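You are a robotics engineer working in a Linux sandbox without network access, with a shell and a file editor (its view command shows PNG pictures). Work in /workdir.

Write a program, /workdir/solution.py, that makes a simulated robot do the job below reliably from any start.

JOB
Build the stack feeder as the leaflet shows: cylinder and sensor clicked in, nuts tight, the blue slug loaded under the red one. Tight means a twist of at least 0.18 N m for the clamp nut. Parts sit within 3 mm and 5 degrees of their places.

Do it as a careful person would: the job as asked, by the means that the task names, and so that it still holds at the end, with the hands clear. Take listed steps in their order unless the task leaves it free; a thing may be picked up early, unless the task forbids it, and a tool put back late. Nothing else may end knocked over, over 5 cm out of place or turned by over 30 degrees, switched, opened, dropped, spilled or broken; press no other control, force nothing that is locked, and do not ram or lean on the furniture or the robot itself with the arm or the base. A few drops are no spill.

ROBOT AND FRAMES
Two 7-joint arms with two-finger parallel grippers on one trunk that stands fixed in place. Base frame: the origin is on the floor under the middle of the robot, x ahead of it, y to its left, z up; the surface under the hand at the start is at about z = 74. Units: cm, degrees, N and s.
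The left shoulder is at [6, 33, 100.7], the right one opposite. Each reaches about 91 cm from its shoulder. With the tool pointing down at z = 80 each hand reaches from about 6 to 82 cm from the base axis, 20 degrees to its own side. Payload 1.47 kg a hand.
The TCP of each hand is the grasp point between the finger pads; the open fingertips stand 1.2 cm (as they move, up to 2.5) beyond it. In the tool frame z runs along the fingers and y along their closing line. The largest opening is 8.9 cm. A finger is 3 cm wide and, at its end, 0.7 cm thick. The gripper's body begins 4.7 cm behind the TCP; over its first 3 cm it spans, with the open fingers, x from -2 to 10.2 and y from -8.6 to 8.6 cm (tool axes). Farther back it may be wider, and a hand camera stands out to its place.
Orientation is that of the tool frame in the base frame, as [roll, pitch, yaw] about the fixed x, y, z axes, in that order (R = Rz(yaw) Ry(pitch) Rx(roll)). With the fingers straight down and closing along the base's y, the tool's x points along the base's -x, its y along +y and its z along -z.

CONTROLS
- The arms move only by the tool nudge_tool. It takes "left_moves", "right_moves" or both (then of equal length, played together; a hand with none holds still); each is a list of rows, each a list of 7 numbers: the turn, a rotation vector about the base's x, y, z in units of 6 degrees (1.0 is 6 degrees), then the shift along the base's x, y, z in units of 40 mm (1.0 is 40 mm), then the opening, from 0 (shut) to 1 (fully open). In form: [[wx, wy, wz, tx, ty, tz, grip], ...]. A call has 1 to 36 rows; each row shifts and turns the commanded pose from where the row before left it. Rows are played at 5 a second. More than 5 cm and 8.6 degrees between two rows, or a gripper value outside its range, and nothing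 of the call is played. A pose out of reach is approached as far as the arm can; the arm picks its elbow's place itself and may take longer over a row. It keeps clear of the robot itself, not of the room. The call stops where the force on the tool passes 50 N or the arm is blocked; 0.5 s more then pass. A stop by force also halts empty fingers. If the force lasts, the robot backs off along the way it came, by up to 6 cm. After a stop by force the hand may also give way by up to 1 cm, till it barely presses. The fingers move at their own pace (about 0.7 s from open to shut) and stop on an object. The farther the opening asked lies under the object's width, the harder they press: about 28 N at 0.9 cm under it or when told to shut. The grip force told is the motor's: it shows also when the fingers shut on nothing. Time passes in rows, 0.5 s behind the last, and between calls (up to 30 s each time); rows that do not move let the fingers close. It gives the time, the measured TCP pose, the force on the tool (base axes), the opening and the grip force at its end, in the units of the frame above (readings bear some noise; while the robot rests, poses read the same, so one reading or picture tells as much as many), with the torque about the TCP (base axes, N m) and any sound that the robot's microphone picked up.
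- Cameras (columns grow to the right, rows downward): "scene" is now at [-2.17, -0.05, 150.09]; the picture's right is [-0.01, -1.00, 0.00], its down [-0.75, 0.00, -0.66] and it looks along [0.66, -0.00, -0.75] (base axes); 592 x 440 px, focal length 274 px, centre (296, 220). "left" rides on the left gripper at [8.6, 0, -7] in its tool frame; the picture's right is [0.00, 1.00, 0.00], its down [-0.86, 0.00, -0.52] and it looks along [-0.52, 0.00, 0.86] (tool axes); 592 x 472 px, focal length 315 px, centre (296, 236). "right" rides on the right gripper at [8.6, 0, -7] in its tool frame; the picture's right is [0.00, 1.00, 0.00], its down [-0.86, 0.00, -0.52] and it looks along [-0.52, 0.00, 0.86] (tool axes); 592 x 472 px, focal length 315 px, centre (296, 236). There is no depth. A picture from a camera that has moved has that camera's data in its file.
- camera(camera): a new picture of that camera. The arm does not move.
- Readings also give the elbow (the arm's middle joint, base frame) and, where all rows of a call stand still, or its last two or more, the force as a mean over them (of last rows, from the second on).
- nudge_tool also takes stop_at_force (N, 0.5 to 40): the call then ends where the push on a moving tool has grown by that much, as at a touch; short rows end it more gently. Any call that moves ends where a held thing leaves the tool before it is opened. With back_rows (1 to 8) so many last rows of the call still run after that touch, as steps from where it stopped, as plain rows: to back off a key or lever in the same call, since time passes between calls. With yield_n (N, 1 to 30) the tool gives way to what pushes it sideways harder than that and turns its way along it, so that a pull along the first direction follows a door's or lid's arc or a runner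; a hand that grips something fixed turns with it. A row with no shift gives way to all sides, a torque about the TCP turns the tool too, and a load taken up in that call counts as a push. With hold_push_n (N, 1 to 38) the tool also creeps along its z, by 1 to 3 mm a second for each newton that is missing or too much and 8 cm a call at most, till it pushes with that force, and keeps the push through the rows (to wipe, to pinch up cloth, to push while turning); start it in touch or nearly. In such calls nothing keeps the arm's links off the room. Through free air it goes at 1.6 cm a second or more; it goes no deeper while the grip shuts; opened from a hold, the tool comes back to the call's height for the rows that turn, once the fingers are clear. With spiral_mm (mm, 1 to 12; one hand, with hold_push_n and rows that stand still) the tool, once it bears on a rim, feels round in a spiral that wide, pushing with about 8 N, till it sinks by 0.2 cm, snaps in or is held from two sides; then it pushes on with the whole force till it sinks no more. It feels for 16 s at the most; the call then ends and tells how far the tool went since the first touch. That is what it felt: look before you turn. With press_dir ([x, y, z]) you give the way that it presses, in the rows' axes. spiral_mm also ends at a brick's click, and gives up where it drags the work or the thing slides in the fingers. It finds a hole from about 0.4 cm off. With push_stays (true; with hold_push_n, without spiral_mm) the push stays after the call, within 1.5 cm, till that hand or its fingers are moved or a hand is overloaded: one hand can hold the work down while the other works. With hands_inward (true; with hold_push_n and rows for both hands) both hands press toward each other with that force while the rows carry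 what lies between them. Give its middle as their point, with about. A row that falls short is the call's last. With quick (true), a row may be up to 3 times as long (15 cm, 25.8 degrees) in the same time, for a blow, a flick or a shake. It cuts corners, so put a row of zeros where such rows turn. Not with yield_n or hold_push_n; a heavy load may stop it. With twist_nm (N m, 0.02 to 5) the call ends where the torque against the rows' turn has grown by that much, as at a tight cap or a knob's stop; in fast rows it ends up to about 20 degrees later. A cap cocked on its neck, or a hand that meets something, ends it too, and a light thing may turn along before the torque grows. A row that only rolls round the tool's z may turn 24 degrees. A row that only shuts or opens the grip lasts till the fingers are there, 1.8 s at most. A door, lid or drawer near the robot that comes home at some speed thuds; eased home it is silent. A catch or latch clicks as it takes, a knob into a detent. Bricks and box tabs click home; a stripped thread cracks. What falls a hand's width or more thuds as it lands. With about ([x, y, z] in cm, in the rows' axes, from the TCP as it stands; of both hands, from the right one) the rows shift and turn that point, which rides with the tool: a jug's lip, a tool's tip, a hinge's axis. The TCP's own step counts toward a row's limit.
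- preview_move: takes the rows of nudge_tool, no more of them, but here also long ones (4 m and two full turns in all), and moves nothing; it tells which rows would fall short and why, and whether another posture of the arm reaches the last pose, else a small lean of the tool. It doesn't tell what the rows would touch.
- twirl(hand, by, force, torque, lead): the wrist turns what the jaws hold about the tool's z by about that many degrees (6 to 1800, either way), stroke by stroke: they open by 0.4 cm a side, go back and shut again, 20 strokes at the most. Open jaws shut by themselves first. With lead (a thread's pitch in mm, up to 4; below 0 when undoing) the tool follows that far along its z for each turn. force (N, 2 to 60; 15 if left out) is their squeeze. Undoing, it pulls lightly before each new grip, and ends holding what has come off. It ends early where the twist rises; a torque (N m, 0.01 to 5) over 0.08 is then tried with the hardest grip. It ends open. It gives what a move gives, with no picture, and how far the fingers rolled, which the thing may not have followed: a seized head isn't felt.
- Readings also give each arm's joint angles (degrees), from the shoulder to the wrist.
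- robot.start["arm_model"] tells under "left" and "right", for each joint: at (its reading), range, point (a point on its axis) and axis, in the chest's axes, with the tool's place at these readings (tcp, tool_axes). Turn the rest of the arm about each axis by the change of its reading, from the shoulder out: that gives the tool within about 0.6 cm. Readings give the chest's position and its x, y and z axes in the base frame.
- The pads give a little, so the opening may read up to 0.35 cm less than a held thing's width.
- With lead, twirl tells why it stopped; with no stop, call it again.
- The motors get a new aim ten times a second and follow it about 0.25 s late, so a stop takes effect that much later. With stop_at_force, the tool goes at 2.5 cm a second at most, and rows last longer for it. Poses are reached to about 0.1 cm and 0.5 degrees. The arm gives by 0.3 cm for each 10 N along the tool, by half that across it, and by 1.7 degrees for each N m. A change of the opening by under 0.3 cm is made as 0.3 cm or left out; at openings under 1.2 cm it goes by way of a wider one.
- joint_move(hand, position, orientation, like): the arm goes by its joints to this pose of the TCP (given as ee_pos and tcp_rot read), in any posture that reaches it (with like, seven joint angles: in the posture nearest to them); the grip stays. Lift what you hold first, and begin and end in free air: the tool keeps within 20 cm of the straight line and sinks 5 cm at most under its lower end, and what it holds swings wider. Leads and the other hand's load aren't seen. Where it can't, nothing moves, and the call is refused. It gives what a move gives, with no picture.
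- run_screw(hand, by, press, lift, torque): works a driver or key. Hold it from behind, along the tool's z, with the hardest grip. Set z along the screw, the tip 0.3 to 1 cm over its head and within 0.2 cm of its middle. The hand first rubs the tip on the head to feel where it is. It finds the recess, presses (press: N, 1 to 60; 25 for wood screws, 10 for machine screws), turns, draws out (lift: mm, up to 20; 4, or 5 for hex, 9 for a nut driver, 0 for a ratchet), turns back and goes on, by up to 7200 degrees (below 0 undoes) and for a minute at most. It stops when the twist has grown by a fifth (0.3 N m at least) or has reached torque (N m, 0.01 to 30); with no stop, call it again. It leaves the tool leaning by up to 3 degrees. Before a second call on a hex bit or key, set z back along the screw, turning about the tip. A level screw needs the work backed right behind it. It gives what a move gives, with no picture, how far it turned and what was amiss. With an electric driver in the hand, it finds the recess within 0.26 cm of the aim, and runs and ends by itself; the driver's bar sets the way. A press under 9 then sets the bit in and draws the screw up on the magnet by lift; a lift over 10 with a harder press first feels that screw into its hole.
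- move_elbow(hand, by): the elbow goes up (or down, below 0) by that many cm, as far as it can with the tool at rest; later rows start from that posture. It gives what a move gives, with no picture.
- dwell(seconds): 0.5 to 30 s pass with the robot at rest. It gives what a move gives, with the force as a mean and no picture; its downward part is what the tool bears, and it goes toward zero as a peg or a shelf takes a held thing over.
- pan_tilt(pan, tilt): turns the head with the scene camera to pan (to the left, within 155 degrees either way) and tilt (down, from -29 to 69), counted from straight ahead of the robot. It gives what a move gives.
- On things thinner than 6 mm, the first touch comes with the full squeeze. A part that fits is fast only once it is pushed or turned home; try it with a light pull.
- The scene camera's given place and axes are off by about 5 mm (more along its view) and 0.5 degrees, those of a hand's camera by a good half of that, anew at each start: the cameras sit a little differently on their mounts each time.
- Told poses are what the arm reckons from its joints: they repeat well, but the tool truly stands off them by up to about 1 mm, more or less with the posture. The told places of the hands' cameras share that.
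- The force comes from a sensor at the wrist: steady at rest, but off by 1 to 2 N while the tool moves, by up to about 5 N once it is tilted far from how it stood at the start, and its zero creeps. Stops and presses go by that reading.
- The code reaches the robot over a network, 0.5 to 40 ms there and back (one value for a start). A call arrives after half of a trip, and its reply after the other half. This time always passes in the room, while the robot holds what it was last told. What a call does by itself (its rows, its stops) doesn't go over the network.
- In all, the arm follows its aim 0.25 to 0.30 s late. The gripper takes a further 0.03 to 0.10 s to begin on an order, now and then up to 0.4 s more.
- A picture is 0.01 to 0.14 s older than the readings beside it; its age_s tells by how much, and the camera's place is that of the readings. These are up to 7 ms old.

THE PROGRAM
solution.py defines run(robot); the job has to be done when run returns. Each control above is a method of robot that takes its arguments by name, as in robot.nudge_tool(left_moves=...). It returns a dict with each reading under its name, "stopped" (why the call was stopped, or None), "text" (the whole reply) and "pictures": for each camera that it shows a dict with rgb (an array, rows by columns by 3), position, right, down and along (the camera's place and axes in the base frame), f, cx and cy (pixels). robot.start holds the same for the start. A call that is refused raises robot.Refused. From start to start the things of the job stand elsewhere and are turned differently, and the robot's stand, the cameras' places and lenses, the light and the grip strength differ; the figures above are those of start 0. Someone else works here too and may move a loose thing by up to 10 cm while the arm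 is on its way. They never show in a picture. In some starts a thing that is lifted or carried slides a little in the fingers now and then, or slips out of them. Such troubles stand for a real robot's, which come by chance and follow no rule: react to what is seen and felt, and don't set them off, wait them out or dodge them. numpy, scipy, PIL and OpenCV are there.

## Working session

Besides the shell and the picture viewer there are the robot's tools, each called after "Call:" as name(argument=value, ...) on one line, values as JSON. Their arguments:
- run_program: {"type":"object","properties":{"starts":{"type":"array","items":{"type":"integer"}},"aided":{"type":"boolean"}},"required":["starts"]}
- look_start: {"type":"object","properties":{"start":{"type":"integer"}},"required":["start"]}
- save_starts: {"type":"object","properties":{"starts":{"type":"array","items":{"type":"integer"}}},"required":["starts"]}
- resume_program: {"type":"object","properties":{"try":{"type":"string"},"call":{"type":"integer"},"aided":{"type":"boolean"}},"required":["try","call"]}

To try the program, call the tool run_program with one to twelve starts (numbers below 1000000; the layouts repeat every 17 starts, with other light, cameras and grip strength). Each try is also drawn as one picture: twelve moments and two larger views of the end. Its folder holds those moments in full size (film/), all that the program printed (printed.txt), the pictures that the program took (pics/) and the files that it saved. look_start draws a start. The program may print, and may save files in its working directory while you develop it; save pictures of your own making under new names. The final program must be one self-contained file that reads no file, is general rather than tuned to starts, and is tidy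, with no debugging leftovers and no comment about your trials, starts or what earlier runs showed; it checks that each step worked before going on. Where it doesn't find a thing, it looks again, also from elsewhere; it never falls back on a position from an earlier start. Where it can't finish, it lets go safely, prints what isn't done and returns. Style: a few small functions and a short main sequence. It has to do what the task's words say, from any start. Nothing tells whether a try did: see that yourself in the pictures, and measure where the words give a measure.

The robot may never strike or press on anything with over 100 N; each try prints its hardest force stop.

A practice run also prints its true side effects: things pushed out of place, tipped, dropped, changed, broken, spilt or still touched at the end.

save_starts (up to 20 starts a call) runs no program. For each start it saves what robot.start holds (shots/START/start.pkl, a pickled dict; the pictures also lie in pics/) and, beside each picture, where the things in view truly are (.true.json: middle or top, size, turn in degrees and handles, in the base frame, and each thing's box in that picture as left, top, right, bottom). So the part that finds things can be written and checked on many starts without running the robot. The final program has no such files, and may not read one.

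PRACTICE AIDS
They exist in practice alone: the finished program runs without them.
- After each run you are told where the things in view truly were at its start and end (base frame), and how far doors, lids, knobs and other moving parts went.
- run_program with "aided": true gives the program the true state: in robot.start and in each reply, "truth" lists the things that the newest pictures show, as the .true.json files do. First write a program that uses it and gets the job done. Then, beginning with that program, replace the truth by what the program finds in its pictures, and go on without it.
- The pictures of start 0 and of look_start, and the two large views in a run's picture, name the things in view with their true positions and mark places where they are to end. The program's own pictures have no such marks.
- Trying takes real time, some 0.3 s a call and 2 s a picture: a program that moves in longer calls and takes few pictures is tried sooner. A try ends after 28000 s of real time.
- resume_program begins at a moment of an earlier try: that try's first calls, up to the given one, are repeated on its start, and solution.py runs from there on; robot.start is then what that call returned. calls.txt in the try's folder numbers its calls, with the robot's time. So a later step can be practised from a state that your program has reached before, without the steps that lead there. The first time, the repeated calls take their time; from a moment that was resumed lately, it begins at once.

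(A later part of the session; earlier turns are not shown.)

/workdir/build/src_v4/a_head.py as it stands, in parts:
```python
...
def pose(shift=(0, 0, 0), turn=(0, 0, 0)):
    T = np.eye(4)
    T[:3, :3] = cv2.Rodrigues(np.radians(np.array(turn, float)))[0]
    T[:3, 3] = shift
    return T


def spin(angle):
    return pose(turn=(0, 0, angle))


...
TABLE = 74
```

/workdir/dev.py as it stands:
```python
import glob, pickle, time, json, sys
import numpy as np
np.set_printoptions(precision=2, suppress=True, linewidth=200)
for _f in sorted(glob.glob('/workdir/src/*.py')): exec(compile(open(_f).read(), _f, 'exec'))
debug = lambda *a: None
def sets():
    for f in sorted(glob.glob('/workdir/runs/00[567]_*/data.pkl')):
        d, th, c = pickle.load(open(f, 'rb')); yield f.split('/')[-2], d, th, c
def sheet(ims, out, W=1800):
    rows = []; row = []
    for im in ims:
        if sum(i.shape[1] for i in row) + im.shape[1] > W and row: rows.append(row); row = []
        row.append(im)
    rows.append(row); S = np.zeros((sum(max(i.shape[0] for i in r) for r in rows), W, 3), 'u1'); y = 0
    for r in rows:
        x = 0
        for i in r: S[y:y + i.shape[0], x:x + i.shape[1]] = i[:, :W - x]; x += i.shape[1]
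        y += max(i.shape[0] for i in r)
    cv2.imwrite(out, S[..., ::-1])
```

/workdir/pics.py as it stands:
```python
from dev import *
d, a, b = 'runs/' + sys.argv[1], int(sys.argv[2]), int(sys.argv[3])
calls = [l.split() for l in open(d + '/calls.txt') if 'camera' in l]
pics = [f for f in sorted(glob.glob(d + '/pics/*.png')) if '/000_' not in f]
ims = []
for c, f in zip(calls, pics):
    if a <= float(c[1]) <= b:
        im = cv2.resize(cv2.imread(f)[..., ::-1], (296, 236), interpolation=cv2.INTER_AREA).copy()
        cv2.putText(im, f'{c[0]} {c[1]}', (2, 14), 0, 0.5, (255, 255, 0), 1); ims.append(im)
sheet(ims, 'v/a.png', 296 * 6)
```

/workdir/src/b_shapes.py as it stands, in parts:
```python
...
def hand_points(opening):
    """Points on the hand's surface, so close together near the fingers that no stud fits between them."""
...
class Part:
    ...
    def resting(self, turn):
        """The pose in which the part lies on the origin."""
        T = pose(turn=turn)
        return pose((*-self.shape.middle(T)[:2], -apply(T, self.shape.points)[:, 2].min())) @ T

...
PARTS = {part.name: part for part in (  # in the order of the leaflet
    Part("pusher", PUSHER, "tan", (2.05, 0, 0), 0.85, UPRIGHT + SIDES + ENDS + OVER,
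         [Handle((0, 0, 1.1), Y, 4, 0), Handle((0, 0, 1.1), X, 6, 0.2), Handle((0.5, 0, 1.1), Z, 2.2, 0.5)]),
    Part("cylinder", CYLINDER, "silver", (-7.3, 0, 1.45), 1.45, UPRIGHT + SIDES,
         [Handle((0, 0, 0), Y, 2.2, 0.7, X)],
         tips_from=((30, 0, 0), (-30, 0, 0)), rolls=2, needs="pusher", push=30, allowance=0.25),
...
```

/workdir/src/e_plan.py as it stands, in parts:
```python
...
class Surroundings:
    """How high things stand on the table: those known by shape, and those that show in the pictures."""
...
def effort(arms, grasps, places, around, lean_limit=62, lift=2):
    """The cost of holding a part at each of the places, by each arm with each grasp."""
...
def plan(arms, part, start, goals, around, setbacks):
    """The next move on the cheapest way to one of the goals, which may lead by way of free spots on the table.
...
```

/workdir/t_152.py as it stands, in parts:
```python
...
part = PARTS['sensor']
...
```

```bash
cd /workdir && sed '/^import dataclasses/,$d' t_152.py > t_hem.py && cat >> t_hem.py <<'EOF'
import resource
print(len(hand_points(4.8)))
for name in PARTS:
    p = PARTS[name]
    for at, turn in (((78.3, 9), p.lies[0]), ((77.5, 7), p.lies[1]), ((60.5, 8), p.lies[1]), ((56.5, -4.5), p.lies[0])):
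        S = pose((*at, TABLE)) @ spin(75) @ p.resting(turn)
        ar = Surroundings(known, [scene], [(part.shape, T), (p.shape, S)])
        t0 = time.time()
        base = effort(arms, p.grasps, [S], ar).min()
        try: m = plan(arms, p, S, [plate @ pose(p.place)], ar, 1); r = '%s cost %.1f final %s' % (m.arm.side, m.grasp.cost, m.final)
        except Trouble as e: r = e
        print(name, at, len(p.grasps), 'base %.0f' % base, r, '%.1f s' % (time.time() - t0), resource.getrusage(0).ru_maxrss // 1024, 'MB')
EOF
timeout 550 python t_hem.py | tail -38
```

```text
 [ 0.    0.    0.    1.  ]] [78.95  5.24 75.01]
1240
pusher (78.3, 9) 176 base 5 left cost 1.0 final False 1.1 s 210 MB
pusher (77.5, 7) 176 base 25 left cost 6.0 final False 1.1 s 210 MB
pusher (60.5, 8) 176 base 1 left cost 1.0 final False 1.0 s 211 MB
pusher (56.5, -4.5) 176 base 3 left cost 0.0 final True 1.0 s 211 MB
cylinder (78.3, 9) 356 base 25 left cost 5.7 final False 0.6 s 211 MB
cylinder (77.5, 7) 356 base 10025 no hand can get at it 0.4 s 212 MB
cylinder (60.5, 8) 356 base 3 left cost 1.7 final False 0.4 s 217 MB
cylinder (56.5, -4.5) 356 base 24 left cost 10.0 final False 0.6 s 231 MB
sensor (78.3, 9) 136 base 2 left cost 0.0 final False 0.7 s 231 MB
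sensor (77.5, 7) 136 base 25 left cost 4.7 final False 0.8 s 231 MB
sensor (60.5, 8) 136 base 4 left cost 0.0 final False 0.7 s 231 MB
sensor (56.5, -4.5) 136 base 5 right cost 1.0 final True 0.7 s 231 MB
bridge (78.3, 9) 184 base 2 left cost 0.0 final True 0.0 s 231 MB
bridge (77.5, 7) 184 base 1 left cost 0.0 final False 0.3 s 231 MB
bridge (60.5, 8) 184 base 0 left cost 0.0 final False 0.3 s 231 MB
bridge (56.5, -4.5) 184 base 1 left cost 1.0 final False 0.3 s 231 MB
near nut (78.3, 9) 352 base 2 left cost 0.0 final True 0.1 s 231 MB
near nut (77.5, 7) 352 base 10025 left cost 5.0 final False 1.6 s 231 MB
near nut (60.5, 8) 352 base 2 left cost 1.0 final False 1.4 s 231 MB
near nut (56.5, -4.5) 352 base 1 left cost 0.0 final True 0.1 s 231 MB
far nut (78.3, 9) 352 base 2 left cost 0.0 final True 0.1 s 231 MB
far nut (77.5, 7) 352 base 10025 left cost 5.0 final False 1.5 s 231 MB
far nut (60.5, 8) 352 base 2 left cost 1.0 final False 1.3 s 231 MB
far nut (56.5, -4.5) 352 base 1 left cost 0.0 final True 0.1 s 231 MB
tube (78.3, 9) 408 base 1 left cost 0.0 final True 0.1 s 231 MB
tube (77.5, 7) 408 base 10025 left cost 10.3 final False 0.5 s 231 MB
tube (60.5, 8) 408 base 0 left cost 0.6 final False 0.4 s 231 MB
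tube (56.5, -4.5) 408 base 1 left cost 0.0 final True 0.1 s 231 MB
blue slug (78.3, 9) 392 base 2 left cost 0.0 final True 0.1 s 231 MB
blue slug (77.5, 7) 392 base 6 left cost 1.0 final False 0.8 s 231 MB
blue slug (60.5, 8) 392 base 1 left cost 1.0 final False 0.8 s 231 MB
blue slug (56.5, -4.5) 392 base 1 left cost 0.0 final True 0.1 s 231 MB
red slug (78.3, 9) 392 base 2 left cost 0.0 final True 0.1 s 231 MB
red slug (77.5, 7) 392 base 6 left cost 1.0 final False 0.8 s 231 MB
red slug (60.5, 8) 392 base 1 left cost 1.0 final False 0.8 s 231 MB
red slug (56.5, -4.5) 392 base 1 left cost 0.0 final True 0.1 s 231 MB
```

```bash
cd /workdir && cat src/*.py | grep -v '#D$' > build/final.py; python lint.py; awk 'length>120' build/final.py; cp build/final.py build/final_v5.py; cp build/final.py solution.py; diff build/final_v4.py solution.py; python -c "import solution"; md5sum solution.py
```

```text
long adjust 24
long plan 31
unused def run
137 functions
279c279
<          [Handle((0, 0, 2.2), X, 2, 0.6), Handle((0, 0, 2.2), Y, 1.6, 0.4)],
---
>          [Handle((0, 0, 2.2), X, 2, 0.6), Handle((0, 0, 2.2), Y, 1.6, 0.4), Handle((0, 0, 2), Z, 4, 0.5)],
792c792
<     """The part's grasps; where it lies hemmed in, also those that take it with the edge of the pads."""
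---
>     """The part's grasps; where it lies hemmed in, also some that take it with the edges or tips of the pads."""
795,798c795,800
<     edgewise = [grasp._replace(tool=grasp.tool @ pose(X * shift), cost=grasp.cost + 4)
<                 for grasp in part.grasps for shift in (-1.1, 1.1)]
<     costs = effort(arms, edgewise, [start], around).reshape(len(arms), -1).min(0)
<     return part.grasps + [grasp for grasp, cost in zip(edgewise, costs) if cost < 100]
---
>     changes = [(pose((shift, 0, -back), Y * pitch), 4 + 8 * back + abs(pitch) / 4)
>                for shift, back, pitch in product((-1.1, -0.5, 0.5, 1.1), (0, 0.6), (0, -4, 4))]
>     scant = [grasp._replace(tool=grasp.tool @ T, cost=grasp.cost + cost)
>              for grasp in part.grasps for T, cost in changes]
>     costs = effort(arms, scant, [start], around).reshape(len(arms), -1).min(0)
>     return part.grasps + [scant[k] for k in costs.argsort()[:40] if costs[k] < 100]
f984afa69a0629ecff9b6e3ceb6c2ec4  solution.py
```

Call:
run_program(starts=[159,160,161,162,163,164,165,166,167,168,169,170])

```text
start 159: the program ran to its end; ended at 1249 s after 512 calls; force stops 0; side effects: none; picture: runs/056_start159/film.png
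truly, at the start (base frame, cm): feed pusher middle [47.8, 14.8, 75.1], turned 72.0 degrees; tube bridge middle [49.6, -9.1, 76.3], turned -17.0 degrees; stack tube middle [68.0, -21.0, 79.0], turned 114.0 degrees; test slug middle [56.9, -32.3, 75.2], turned -169.0 degrees; test slug middle [64.2, -30.1, 75.2], turned -27.0 degrees; feed cylinder middle [69.4, 24.6, 75.3], turned 2.0 degrees; light sensor middle [68.7, 38.8, 74.8], turned 133.0 degrees; clamp nut middle [51.0, -18.8, 75.5], turned 144.0 degrees; clamp nut middle [61.0, -19.5, 75.5], turned 114.0 degrees
truly, at the end (base frame, cm): feed pusher middle [64.5, -1.8, 76.3], turned -90.0 degrees; tube bridge middle [64.6, -7.0, 77.5], turned -90.0 degrees; stack tube middle [64.6, -7.0, 83.7], turned 135.0 degrees; test slug middle [64.6, -7.1, 76.4], turned -162.0 degrees; test slug middle [64.6, -7.0, 78.9], turned -6.0 degrees; feed cylinder middle [64.5, 5.9, 77.2], turned -90.0 degrees; light sensor middle [68.3, -12.2, 77.4], turned -90.0 degrees; clamp nut middle [68.7, -7.0, 80.2], turned 134.0 degrees; clamp nut middle [60.3, -7.0, 80.2], turned 128.0 degrees; camera tray middle [61.5, -54.5, 75.7], turned -90.0 degrees
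Setback with the cylinder: it has been moved.
The stack feeder is built.

start 160: the program ran to its end; ended at 1285 s after 493 calls; force stops 0; side effects: none; picture: runs/056_start160/film.png
truly, at the start (base frame, cm): feed pusher middle [44.6, 11.5, 75.1], turned -35.0 degrees; tube bridge middle [53.7, -15.4, 76.3], turned -51.0 degrees; stack tube middle [65.2, -14.7, 79.0], turned -28.0 degrees; test slug middle [46.5, -2.6, 75.2], turned 111.0 degrees; test slug middle [40.3, 19.2, 75.2], turned -70.0 degrees; feed cylinder middle [57.0, 31.2, 75.3], turned 17.0 degrees; light sensor middle [46.7, 24.3, 74.8], turned -44.0 degrees; clamp nut middle [66.6, -7.7, 75.5], turned 68.0 degrees; clamp nut middle [39.8, -16.5, 75.5], turned -158.0 degrees
truly, at the end (base frame, cm): feed pusher middle [59.5, 8.2, 76.3], turned -90.0 degrees; tube bridge middle [59.5, 3.0, 77.5], turned -90.0 degrees; stack tube middle [59.5, 3.0, 83.7], turned -23.0 degrees; test slug middle [59.6, 3.0, 78.9], turned -84.0 degrees; feed cylinder middle [59.5, 15.9, 77.2], turned -90.0 degrees; light sensor middle [63.3, -2.2, 77.4], turned -90.0 degrees; clamp nut middle [55.3, 3.0, 80.2], turned 22.0 degrees; clamp nut middle [63.7, 3.0, 80.2], turned -132.0 degrees; camera tray middle [56.5, -44.5, 75.7], turned -90.0 degrees
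Setback with the tube: stopped in row 4 (right hand): the held thing left the tool; the commanded pose is now the measured one.
The stack feeder is built.

start 161: the program ran to its end; ended at 1553 s after 662 calls; force stops 0; side effects: none; picture: runs/056_start161/film.png
truly, at the start (base frame, cm): feed pusher middle [48.7, 12.1, 75.1], turned -153.0 degrees; tube bridge middle [60.5, -24.9, 76.3], turned 102.0 degrees; stack tube middle [49.2, -18.5, 79.0], turned 94.0 degrees; test slug middle [47.8, -26.5, 75.2], turned -56.0 degrees; test slug middle [48.4, -6.4, 75.2], turned 159.0 degrees; feed cylinder middle [72.7, 21.0, 75.3], turned 50.0 degrees; light sensor middle [48.8, 5.3, 74.8], turned 39.0 degrees; clamp nut middle [54.4, 1.5, 75.5], turned -30.0 degrees; clamp nut middle [71.1, -19.0, 75.5], turned -24.0 degrees
truly, at the end (base frame, cm): feed pusher middle [64.5, -1.8, 76.3], turned -90.0 degrees; tube bridge middle [64.6, -7.0, 77.5], turned 90.0 degrees; stack tube middle [64.5, -7.0, 83.7], turned 97.0 degrees; test slug middle [64.5, -7.1, 78.9], turned 158.0 degrees; feed cylinder middle [64.5, 5.9, 77.2], turned -90.0 degrees; light sensor middle [68.3, -12.2, 77.4], turned -91.0 degrees; clamp nut middle [68.7, -7.0, 80.2], turned -72.0 degrees; clamp nut middle [60.3, -7.0, 80.2], turned -37.0 degrees; camera tray middle [61.5, -54.5, 75.7], turned -90.0 degrees
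Setback with the pusher: it has been moved.
Setback with the cylinder: it does not go in.
Setback with the cylinder: it does not click in.
The stack feeder is built.

start 162: the program ran to its end; ended at 1334 s after 518 calls; force stops 0; side effects: none; picture: runs/056_start162/film.png
truly, at the start (base frame, cm): feed pusher middle [73.5, 28.5, 75.1], turned -45.0 degrees; tube bridge middle [62.6, -12.7, 76.3], turned 20.0 degrees; stack tube middle [75.0, -14.6, 79.0], turned 125.0 degrees; test slug middle [53.6, 12.2, 75.2], turned -94.0 degrees; test slug middle [53.8, 0.2, 75.2], turned 65.0 degrees; feed cylinder middle [59.1, 42.0, 75.3], turned 169.0 degrees; light sensor middle [46.9, 17.8, 74.8], turned 128.0 degrees; clamp nut middle [57.8, 29.2, 75.5], turned 95.0 degrees; clamp nut middle [75.5, -7.1, 75.5], turned 84.0 degrees
truly, at the end (base frame, cm): feed pusher middle [64.5, 8.1, 76.3], turned -90.0 degrees; tube bridge middle [64.5, 3.0, 77.5], turned -90.0 degrees; stack tube middle [64.6, 3.1, 83.7], turned 122.0 degrees; test slug middle [64.5, 3.1, 78.9], turned 54.0 degrees; feed cylinder middle [64.5, 15.9, 77.2], turned -90.0 degrees; light sensor middle [68.3, -2.2, 77.4], turned -90.0 degrees; clamp nut middle [60.3, 3.0, 80.2], turned 52.0 degrees; clamp nut middle [68.7, 3.0, 80.2], turned 16.0 degrees; camera tray middle [61.5, -44.5, 75.7], turned -90.0 degrees
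The stack feeder is built.

start 163: the program ran to its end; ended at 1370 s after 549 calls; force stops 0; side effects: none; picture: runs/056_start163/film.png
truly, at the start (base frame, cm): feed pusher middle [58.1, 7.3, 75.1], turned -50.0 degrees; tube bridge middle [66.4, -29.7, 76.3], turned 93.0 degrees; stack tube middle [79.7, -32.7, 79.0], turned 131.0 degrees; test slug middle [54.8, -19.8, 75.2], turned 69.0 degrees; test slug middle [55.2, -37.2, 75.2], turned -164.0 degrees; feed cylinder middle [75.5, 25.9, 75.3], turned 101.0 degrees; light sensor middle [66.6, 23.3, 74.8], turned 126.0 degrees; clamp nut middle [70.5, 14.1, 75.5], turned -66.0 degrees; clamp nut middle [60.3, -13.4, 75.5], turned -63.0 degrees
truly, at the end (base frame, cm): feed pusher middle [69.5, -6.7, 76.3], turned -90.0 degrees; tube bridge middle [69.6, -12.0, 77.5], turned 90.0 degrees; stack tube middle [69.6, -12.0, 83.7], turned 147.0 degrees; test slug middle [69.5, -11.9, 76.4], turned 91.0 degrees; feed cylinder middle [69.5, 0.9, 77.2], turned -90.0 degrees; light sensor middle [73.3, -17.2, 77.4], turned -90.0 degrees; clamp nut middle [65.3, -12.0, 80.2], turned -123.0 degrees; clamp nut middle [73.7, -12.0, 80.2], turned -62.0 degrees
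Setback with the pusher: it has been moved.
The stack feeder is built.

start 164: the program ran to its end; ended at 1412 s after 579 calls; force stops 0; side effects: none; picture: runs/056_start164/film.png
truly, at the start (base frame, cm): feed pusher middle [72.1, 30.0, 75.1], turned -100.0 degrees; tube bridge middle [53.9, -20.8, 76.3], turned -139.0 degrees; stack tube middle [62.0, -34.9, 79.0], turned 171.0 degrees; test slug middle [46.0, 12.6, 75.2], turned -38.0 degrees; test slug middle [47.4, -33.3, 75.2], turned 36.0 degrees; feed cylinder middle [57.5, 18.6, 75.3], turned -144.0 degrees; light sensor middle [52.2, -6.6, 74.8], turned -33.0 degrees; clamp nut middle [75.1, 7.7, 75.5], turned -117.0 degrees; clamp nut middle [78.5, -20.1, 75.5], turned 155.0 degrees; camera tray middle [61.5, -54.5, 75.7], turned -90.0 degrees
truly, at the end (base frame, cm): feed pusher middle [64.5, -1.8, 76.3], turned -90.0 degrees; tube bridge middle [64.5, -7.0, 77.5], turned -90.0 degrees; stack tube middle [64.5, -6.9, 83.7], turned -170.0 degrees; test slug middle [64.5, -6.9, 76.4], turned -86.0 degrees; feed cylinder middle [64.5, 5.9, 77.2], turned -90.0 degrees; light sensor middle [68.3, -12.2, 77.4], turned -90.0 degrees; clamp nut middle [60.3, -7.0, 80.2], turned -160.0 degrees; clamp nut middle [68.7, -7.0, 80.2], turned 159.0 degrees; camera tray middle [61.5, -54.5, 75.7], turned -90.0 degrees
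Setback with the cylinder: it does not click in.
The stack feeder is built.

start 165: the program ran to its end; ended at 1994 s after 837 calls; force stops 0; side effects: none; picture: runs/056_start165/film.png
truly, at the start (base frame, cm): feed pusher middle [48.8, 10.4, 75.1], turned -99.0 degrees; tube bridge middle [68.1, -30.1, 76.3], turned 148.0 degrees; stack tube middle [46.2, -15.7, 79.0], turned 154.0 degrees; test slug middle [55.9, -30.1, 75.2], turned 116.0 degrees; test slug middle [77.5, -7.9, 75.2], turned 148.0 degrees; feed cylinder middle [50.7, 31.8, 75.3], turned 15.0 degrees; light sensor middle [61.5, 35.7, 74.8], turned -49.0 degrees; clamp nut middle [45.4, 1.1, 75.5], turned 60.0 degrees; clamp nut middle [48.6, -25.0, 75.5], turned -126.0 degrees
truly, at the end (base frame, cm): feed pusher middle [64.5, -1.9, 76.3], turned -90.0 degrees; tube bridge middle [64.5, -6.9, 77.5], turned 90.0 degrees; stack tube middle [64.5, -6.9, 83.7], turned 145.0 degrees; test slug middle [64.6, -6.9, 78.9], turned 168.0 degrees; feed cylinder middle [64.5, 5.9, 77.2], turned -90.0 degrees; light sensor middle [68.3, -12.2, 77.4], turned -90.0 degrees; clamp nut middle [68.7, -7.0, 80.2], turned 15.0 degrees; clamp nut middle [60.3, -7.0, 80.2], turned -82.0 degrees; camera tray middle [61.5, -54.5, 75.7], turned -90.0 degrees
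Setback with the cylinder: it does not click in.
Setback with the cylinder: the pusher is no longer in its place.
Setback with the pusher: it is nowhere to be seen.
Setback with the cylinder: stopped in row 1 (left hand): the held thing left the tool; the commanded pose is now the measured one.
Setback with the cylinder: stopped in row 9 (left hand): the held thing left the tool; the commanded pose is now the measured one.
Setback with the bridge: stopped in row 3 (right hand): the held thing left the tool; the commanded pose is now the measured one.
Setback with the red slug: it is nowhere to be seen.
The stack feeder is built.

start 166: the program ran to its end; ended at 1714 s after 712 calls; force stops 0; side effects: none; picture: runs/056_start166/film.png
truly, at the start (base frame, cm): feed pusher middle [46.6, 17.6, 75.1], turned -42.0 degrees; tube bridge middle [52.6, -26.3, 76.3], turned -77.0 degrees; stack tube middle [76.3, -34.6, 79.0], turned 77.0 degrees; test slug middle [73.3, -26.6, 75.2], turned -178.0 degrees; test slug middle [76.7, -17.1, 75.2], turned -122.0 degrees; feed cylinder middle [58.7, 24.0, 75.3], turned 102.0 degrees; light sensor middle [50.5, -0.6, 74.8], turned 90.0 degrees; clamp nut middle [50.4, -8.3, 75.5], turned 108.0 degrees; clamp nut middle [50.9, 10.6, 75.5], turned -20.0 degrees; camera tray middle [61.5, -54.5, 75.7], turned -90.0 degrees
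truly, at the end (base frame, cm): feed pusher middle [64.5, -1.8, 76.3], turned -90.0 degrees; tube bridge middle [64.5, -7.1, 77.5], turned -90.0 degrees; stack tube middle [64.5, -7.1, 83.7], turned 95.0 degrees; test slug middle [64.4, -6.8, 76.4], turned -179.0 degrees; test slug middle [64.5, -7.2, 78.9], turned -107.0 degrees; feed cylinder middle [64.5, 5.9, 77.2], turned -90.0 degrees; light sensor middle [68.3, -12.2, 77.4], turned -90.0 degrees; clamp nut middle [68.7, -7.0, 80.2], turned 84.0 degrees; clamp nut middle [60.3, -7.0, 80.2], turned -76.0 degrees; camera tray middle [61.5, -54.5, 75.7], turned -90.0 degrees
Setback with the cylinder: it has been moved.
Setback with the cylinder: stopped in row 19 (left hand): the held thing left the tool; the commanded pose is now the measured one.
Setback with the cylinder: the pusher is no longer in its place.
Setback with the pusher: it is nowhere to be seen.
The stack feeder is built.

start 167: the program ran to its end; ended at 1287 s after 507 calls; force stops 0; side effects: none; picture: runs/056_start167/film.png
truly, at the start (base frame, cm): feed pusher middle [59.8, 16.0, 75.1], turned -99.0 degrees; tube bridge middle [75.9, -29.7, 76.3], turned 141.0 degrees; stack tube middle [50.5, -34.1, 79.0], turned -13.0 degrees; test slug middle [53.1, -8.0, 75.2], turned 61.0 degrees; test slug middle [75.1, -15.0, 75.2], turned 175.0 degrees; feed cylinder middle [44.2, 26.0, 75.3], turned -91.0 degrees; light sensor middle [55.4, -1.1, 74.8], turned -64.0 degrees; clamp nut middle [59.0, -32.9, 75.5], turned 148.0 degrees; clamp nut middle [53.3, -27.9, 75.5], turned 106.0 degrees
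truly, at the end (base frame, cm): feed pusher middle [64.5, -6.9, 76.3], turned -90.0 degrees; tube bridge middle [64.6, -12.0, 77.5], turned 90.0 degrees; stack tube middle [64.6, -12.0, 83.7], turned 13.0 degrees; feed cylinder middle [64.5, 0.9, 77.2], turned -90.0 degrees; light sensor middle [68.3, -17.2, 77.4], turned -90.0 degrees; clamp nut middle [60.3, -12.0, 80.2], turned 133.0 degrees; camera tray middle [61.5, -59.5, 75.7], turned -90.0 degrees
Setback with the red slug: it is nowhere to be seen.
The stack feeder is built.

start 168: the program ran to its end; ended at 1168 s after 458 calls; force stops 0; side effects: none; picture: runs/056_start168/film.png
truly, at the start (base frame, cm): feed pusher middle [45.8, 25.3, 75.1], turned 152.0 degrees; tube bridge middle [59.2, -18.4, 76.3], turned 106.0 degrees; stack tube middle [75.0, -25.4, 79.0], turned -127.0 degrees; test slug middle [48.2, 2.9, 75.2], turned -170.0 degrees; test slug middle [69.2, -11.2, 75.2], turned -95.0 degrees; feed cylinder middle [55.4, 35.8, 75.3], turned -44.0 degrees; light sensor middle [39.6, 20.2, 74.8], turned -177.0 degrees; clamp nut middle [49.1, -16.5, 75.5], turned 108.0 degrees; clamp nut middle [40.6, -1.3, 75.5], turned -57.0 degrees; camera tray middle [56.5, -49.5, 75.7], turned -90.0 degrees
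truly, at the end (base frame, cm): feed pusher middle [59.5, 3.2, 76.3], turned -90.0 degrees; tube bridge middle [59.5, -2.0, 77.5], turned 90.0 degrees; stack tube middle [59.5, -2.0, 83.7], turned -123.0 degrees; test slug middle [59.6, -1.9, 76.4], turned -167.0 degrees; feed cylinder middle [59.5, 10.9, 77.2], turned -90.0 degrees; light sensor middle [63.3, -7.2, 77.4], turned -91.0 degrees; clamp nut middle [55.3, -2.0, 80.2], turned 94.0 degrees; clamp nut middle [63.7, -2.0, 80.2], turned -95.0 degrees; camera tray middle [56.5, -49.5, 75.7], turned -90.0 degrees
The stack feeder is built.

start 169: the program ran to its end; ended at 1323 s after 524 calls; force stops 0; side effects: none; picture: runs/056_start169/film.png
truly, at the start (base frame, cm): feed pusher middle [54.3, 15.7, 75.1], turned -86.0 degrees; tube bridge middle [63.2, -24.3, 76.3], turned -117.0 degrees; stack tube middle [59.2, -9.5, 79.0], turned 178.0 degrees; test slug middle [61.3, 25.4, 75.2], turned 0.0 degrees; test slug middle [55.0, 7.0, 75.2], turned 46.0 degrees; feed cylinder middle [61.4, 43.3, 75.3], turned -25.0 degrees; light sensor middle [68.2, 30.0, 74.8], turned 77.0 degrees; clamp nut middle [69.7, -12.3, 75.5], turned 55.0 degrees; clamp nut middle [49.8, -17.5, 75.5], turned 127.0 degrees
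truly, at the end (base frame, cm): feed pusher middle [69.5, 8.2, 76.3], turned -90.0 degrees; tube bridge middle [69.6, 3.0, 77.5], turned -90.0 degrees; stack tube middle [69.6, 3.0, 83.7], turned -173.0 degrees; test slug middle [69.6, 2.9, 78.9], turned 46.0 degrees; feed cylinder middle [69.5, 15.9, 77.2], turned -90.0 degrees; light sensor middle [73.3, -2.2, 77.4], turned -90.0 degrees; clamp nut middle [73.7, 3.0, 80.2], turned 65.0 degrees; clamp nut middle [65.3, 3.0, 80.2], turned 116.0 degrees; camera tray middle [66.5, -44.5, 75.7], turned -90.0 degrees
The stack feeder is built.

start 170: the program ran to its end; ended at 1589 s after 709 calls; force stops 0; side effects: none; picture: runs/056_start170/film.png
truly, at the start (base frame, cm): feed pusher middle [47.7, 14.4, 75.1], turned 74.0 degrees; tube bridge middle [71.5, -18.1, 76.3], turned 166.0 degrees; stack tube middle [73.9, -1.7, 79.0], turned 131.0 degrees; test slug middle [46.8, 0.7, 75.2], turned -3.0 degrees; test slug middle [54.9, -29.9, 75.2], turned 12.0 degrees; feed cylinder middle [63.0, 33.1, 75.3], turned 179.0 degrees; light sensor middle [53.0, -10.1, 74.8], turned 16.0 degrees; clamp nut middle [52.7, -22.0, 75.5], turned 2.0 degrees; clamp nut middle [53.5, 5.6, 75.5], turned 64.0 degrees; camera tray middle [61.5, -49.5, 75.7], turned -90.0 degrees
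truly, at the end (base frame, cm): feed pusher middle [64.5, 3.2, 76.3], turned -90.0 degrees; tube bridge middle [64.6, -2.0, 77.5], turned 90.0 degrees; stack tube middle [64.5, -2.0, 83.7], turned 135.0 degrees; test slug middle [64.5, -1.8, 76.4], turned -4.0 degrees; test slug middle [64.6, -2.0, 78.9], turned 47.0 degrees; feed cylinder middle [64.5, 10.9, 77.2], turned -90.0 degrees; light sensor middle [68.3, -7.2, 77.4], turned -90.0 degrees; clamp nut middle [68.7, -2.0, 80.2], turned -18.0 degrees; clamp nut middle [60.3, -2.0, 80.2], turned 48.0 degrees; camera tray middle [61.5, -49.5, 75.7], turned -90.0 degrees
Setback with the cylinder: it has been moved.
Setback with the cylinder: it does not go in.
Setback with the cylinder: it does not go in.
Setback with the cylinder: it does not go in.
The stack feeder is built.
```

```bash
cd /workdir && cat > t_end.py <<'EOF'
from dev import *
ims = []
for s in range(159, 171):
    pics = [f for f in sorted(glob.glob(f'runs/056_start{s}/pics/*.png')) if '/000_' not in f and 'scene' not in f]
    for f in pics[-2:]:
        im = cv2.imread(f)[..., ::-1]
        im = cv2.resize(im[20:380, 116:476], (300, 300), interpolation=cv2.INTER_AREA).copy()
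        cv2.putText(im, str(s), (2, 16), 0, 0.6, (255, 255, 0), 2); ims.append(im)
sheet(ims, 'v/a.png', 1800)
EOF
python t_end.py; grep -c twirl runs/056_start1*/calls.txt
```

```text
runs/056_start159/calls.txt:4
runs/056_start160/calls.txt:4
runs/056_start161/calls.txt:5
runs/056_start162/calls.txt:5
runs/056_start163/calls.txt:6
runs/056_start164/calls.txt:4
runs/056_start165/calls.txt:5
runs/056_start166/calls.txt:4
runs/056_start167/calls.txt:5
runs/056_start168/calls.txt:5
runs/056_start169/calls.txt:4
runs/056_start170/calls.txt:5
```

View /workdir/v/a.png

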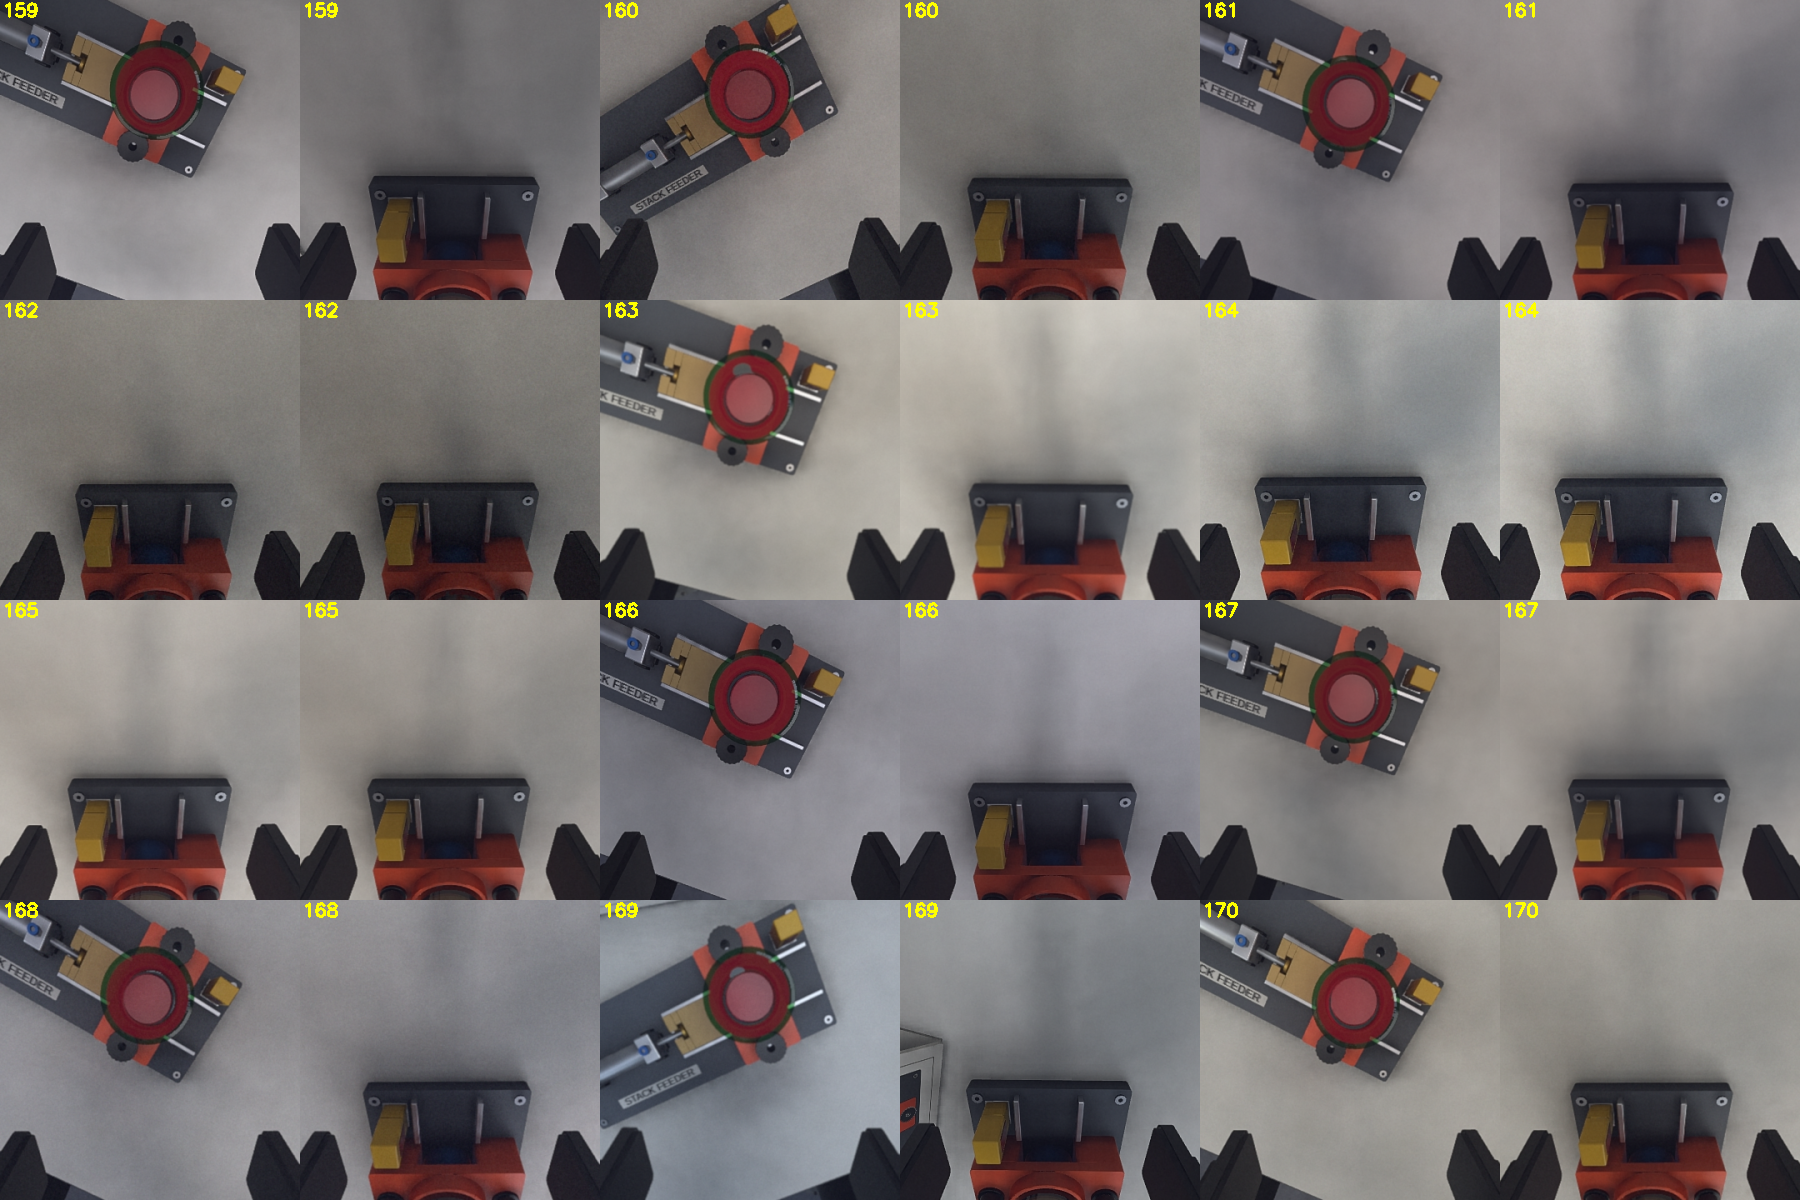

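View /workdir/runs/056_start167/film.png

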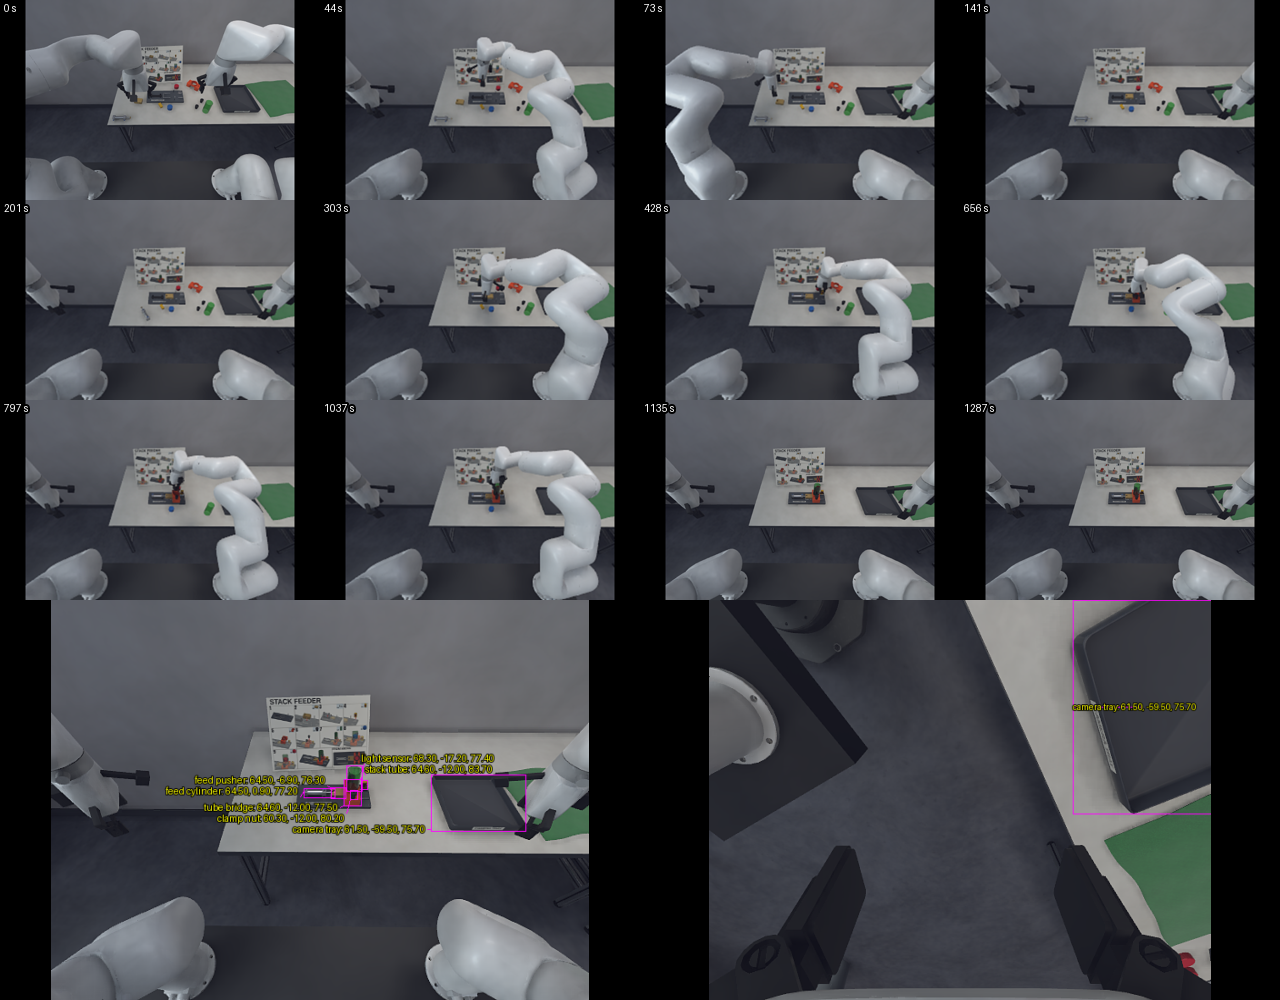

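```bash
cd /workdir && cat > t_end2.py <<'EOF'
from dev import *
ims = []
for s in (162, 164, 165):
    pics = [f for f in sorted(glob.glob(f'runs/056_start{s}/pics/*.png')) if '/000_' not in f and 'scene' not in f]
    for f in pics[-4:-2]:
        im = cv2.imread(f)[..., ::-1]
        im = cv2.resize(im[20:380, 116:476], (300, 300), interpolation=cv2.INTER_AREA).copy()
        cv2.putText(im, str(s), (2, 16), 0, 0.6, (255, 255, 0), 2); ims.append(im)
sheet(ims, 'v/b.png', 1800)
EOF
python t_end2.py; python pics.py 056_start165 170 520; cp v/a.png v/c.png; python pics.py 056_start166 170 520; md5sum solution.py build/final_v5.py runs/056_start170/solution.py; grep -n "#" solution.py | grep -v "# ---" | cut -c1-140
```

```text
f984afa69a0629ecff9b6e3ceb6c2ec4  solution.py
f984afa69a0629ecff9b6e3ceb6c2ec4  build/final_v5.py
f984afa69a0629ecff9b6e3ceb6c2ec4  runs/056_start170/solution.py
200:GAP = 0.8  # by so much the fingers open wider than a part
208:    place: tuple       # on the plate
209:    entry: float       # so far above its place it first meets the assembly
210:    lies: list         # the turns in which it can lie, the right one first
211:    handles: list      # where it can be held, the best one first
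212:    symmetry: int = 1  # it fits in so many turns about the vertical
213:    tips_from: tuple = ()  # turns from which it falls into the right one
214:    rolls: float = 0       # by about so much it may roll between the pads
215:    window: tuple = ()     # points of a plum window in its side that faces -y
216:    base: str = "plate"    # the thing that it is lined up with
217:    needs: str = ""        # the loose part that has to be in place for it
218:    push: float = 0        # the force that clicks it in
219:    thread: float = 0      # so far it is screwed down
220:    allowance: float = 0.4   # it has gone in if it stops no more than so far above its place
221:    overtravel: float = 0.4  # by so much it is lowered past its place, to be sure that it bears
272:PARTS = {part.name: part for part in (  # in the order of the leaflet
292:COLOURS = {  # hue, saturation and brightness, with the table as white
315:        self.screens = []  # shapes, with their poses, that hide what is behind them
415:# How unsure a pose is along and about x, y and z
416:LEVEL = 2, 2, 0.001, 0.01, 0.01, 10           # of a thing on the table
417:TUMBLED = 2, 2, 1, 15, 15, 15                 # of one that lies on others
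418:BUILT_IN = 0.2, 0.2, 0.08, 0.01, 0.01, 0.7    # of one that was measured before
419:PUT_IN = 0.2, 0.2, 0.2, 2, 2, 2               # of one that was just let go in its place
420:STEADY = 0.04, 0.1, 0.04, 0.1, 0.3, 0.1       # of a held part, in the tool's axes
421:SLID = 0.1, 0.1, 0.1, 0.1, 0.3, 0.1           # of one that has slid in the fingers
422:SWUNG = 0.1, 0.1, 0.1, 0.3, 3, 0.3            # of one that has turned in them
509:REACH = 64.7        # greatest distance from the shoulder to the wrist
510:WRIST = 24.7, 7.6   # the wrist lies so far behind the TCP and so far beside the tool's axis
678:          "red": (0.3, 2.2, 2.5), "blue": (0.3, 2.2, 2.5), "black": (1.9, 2.9, 3.5)}  # two heights in it, and its top
838:CAMERA = 8.65, 0, -7  # where a hand's camera sits
```

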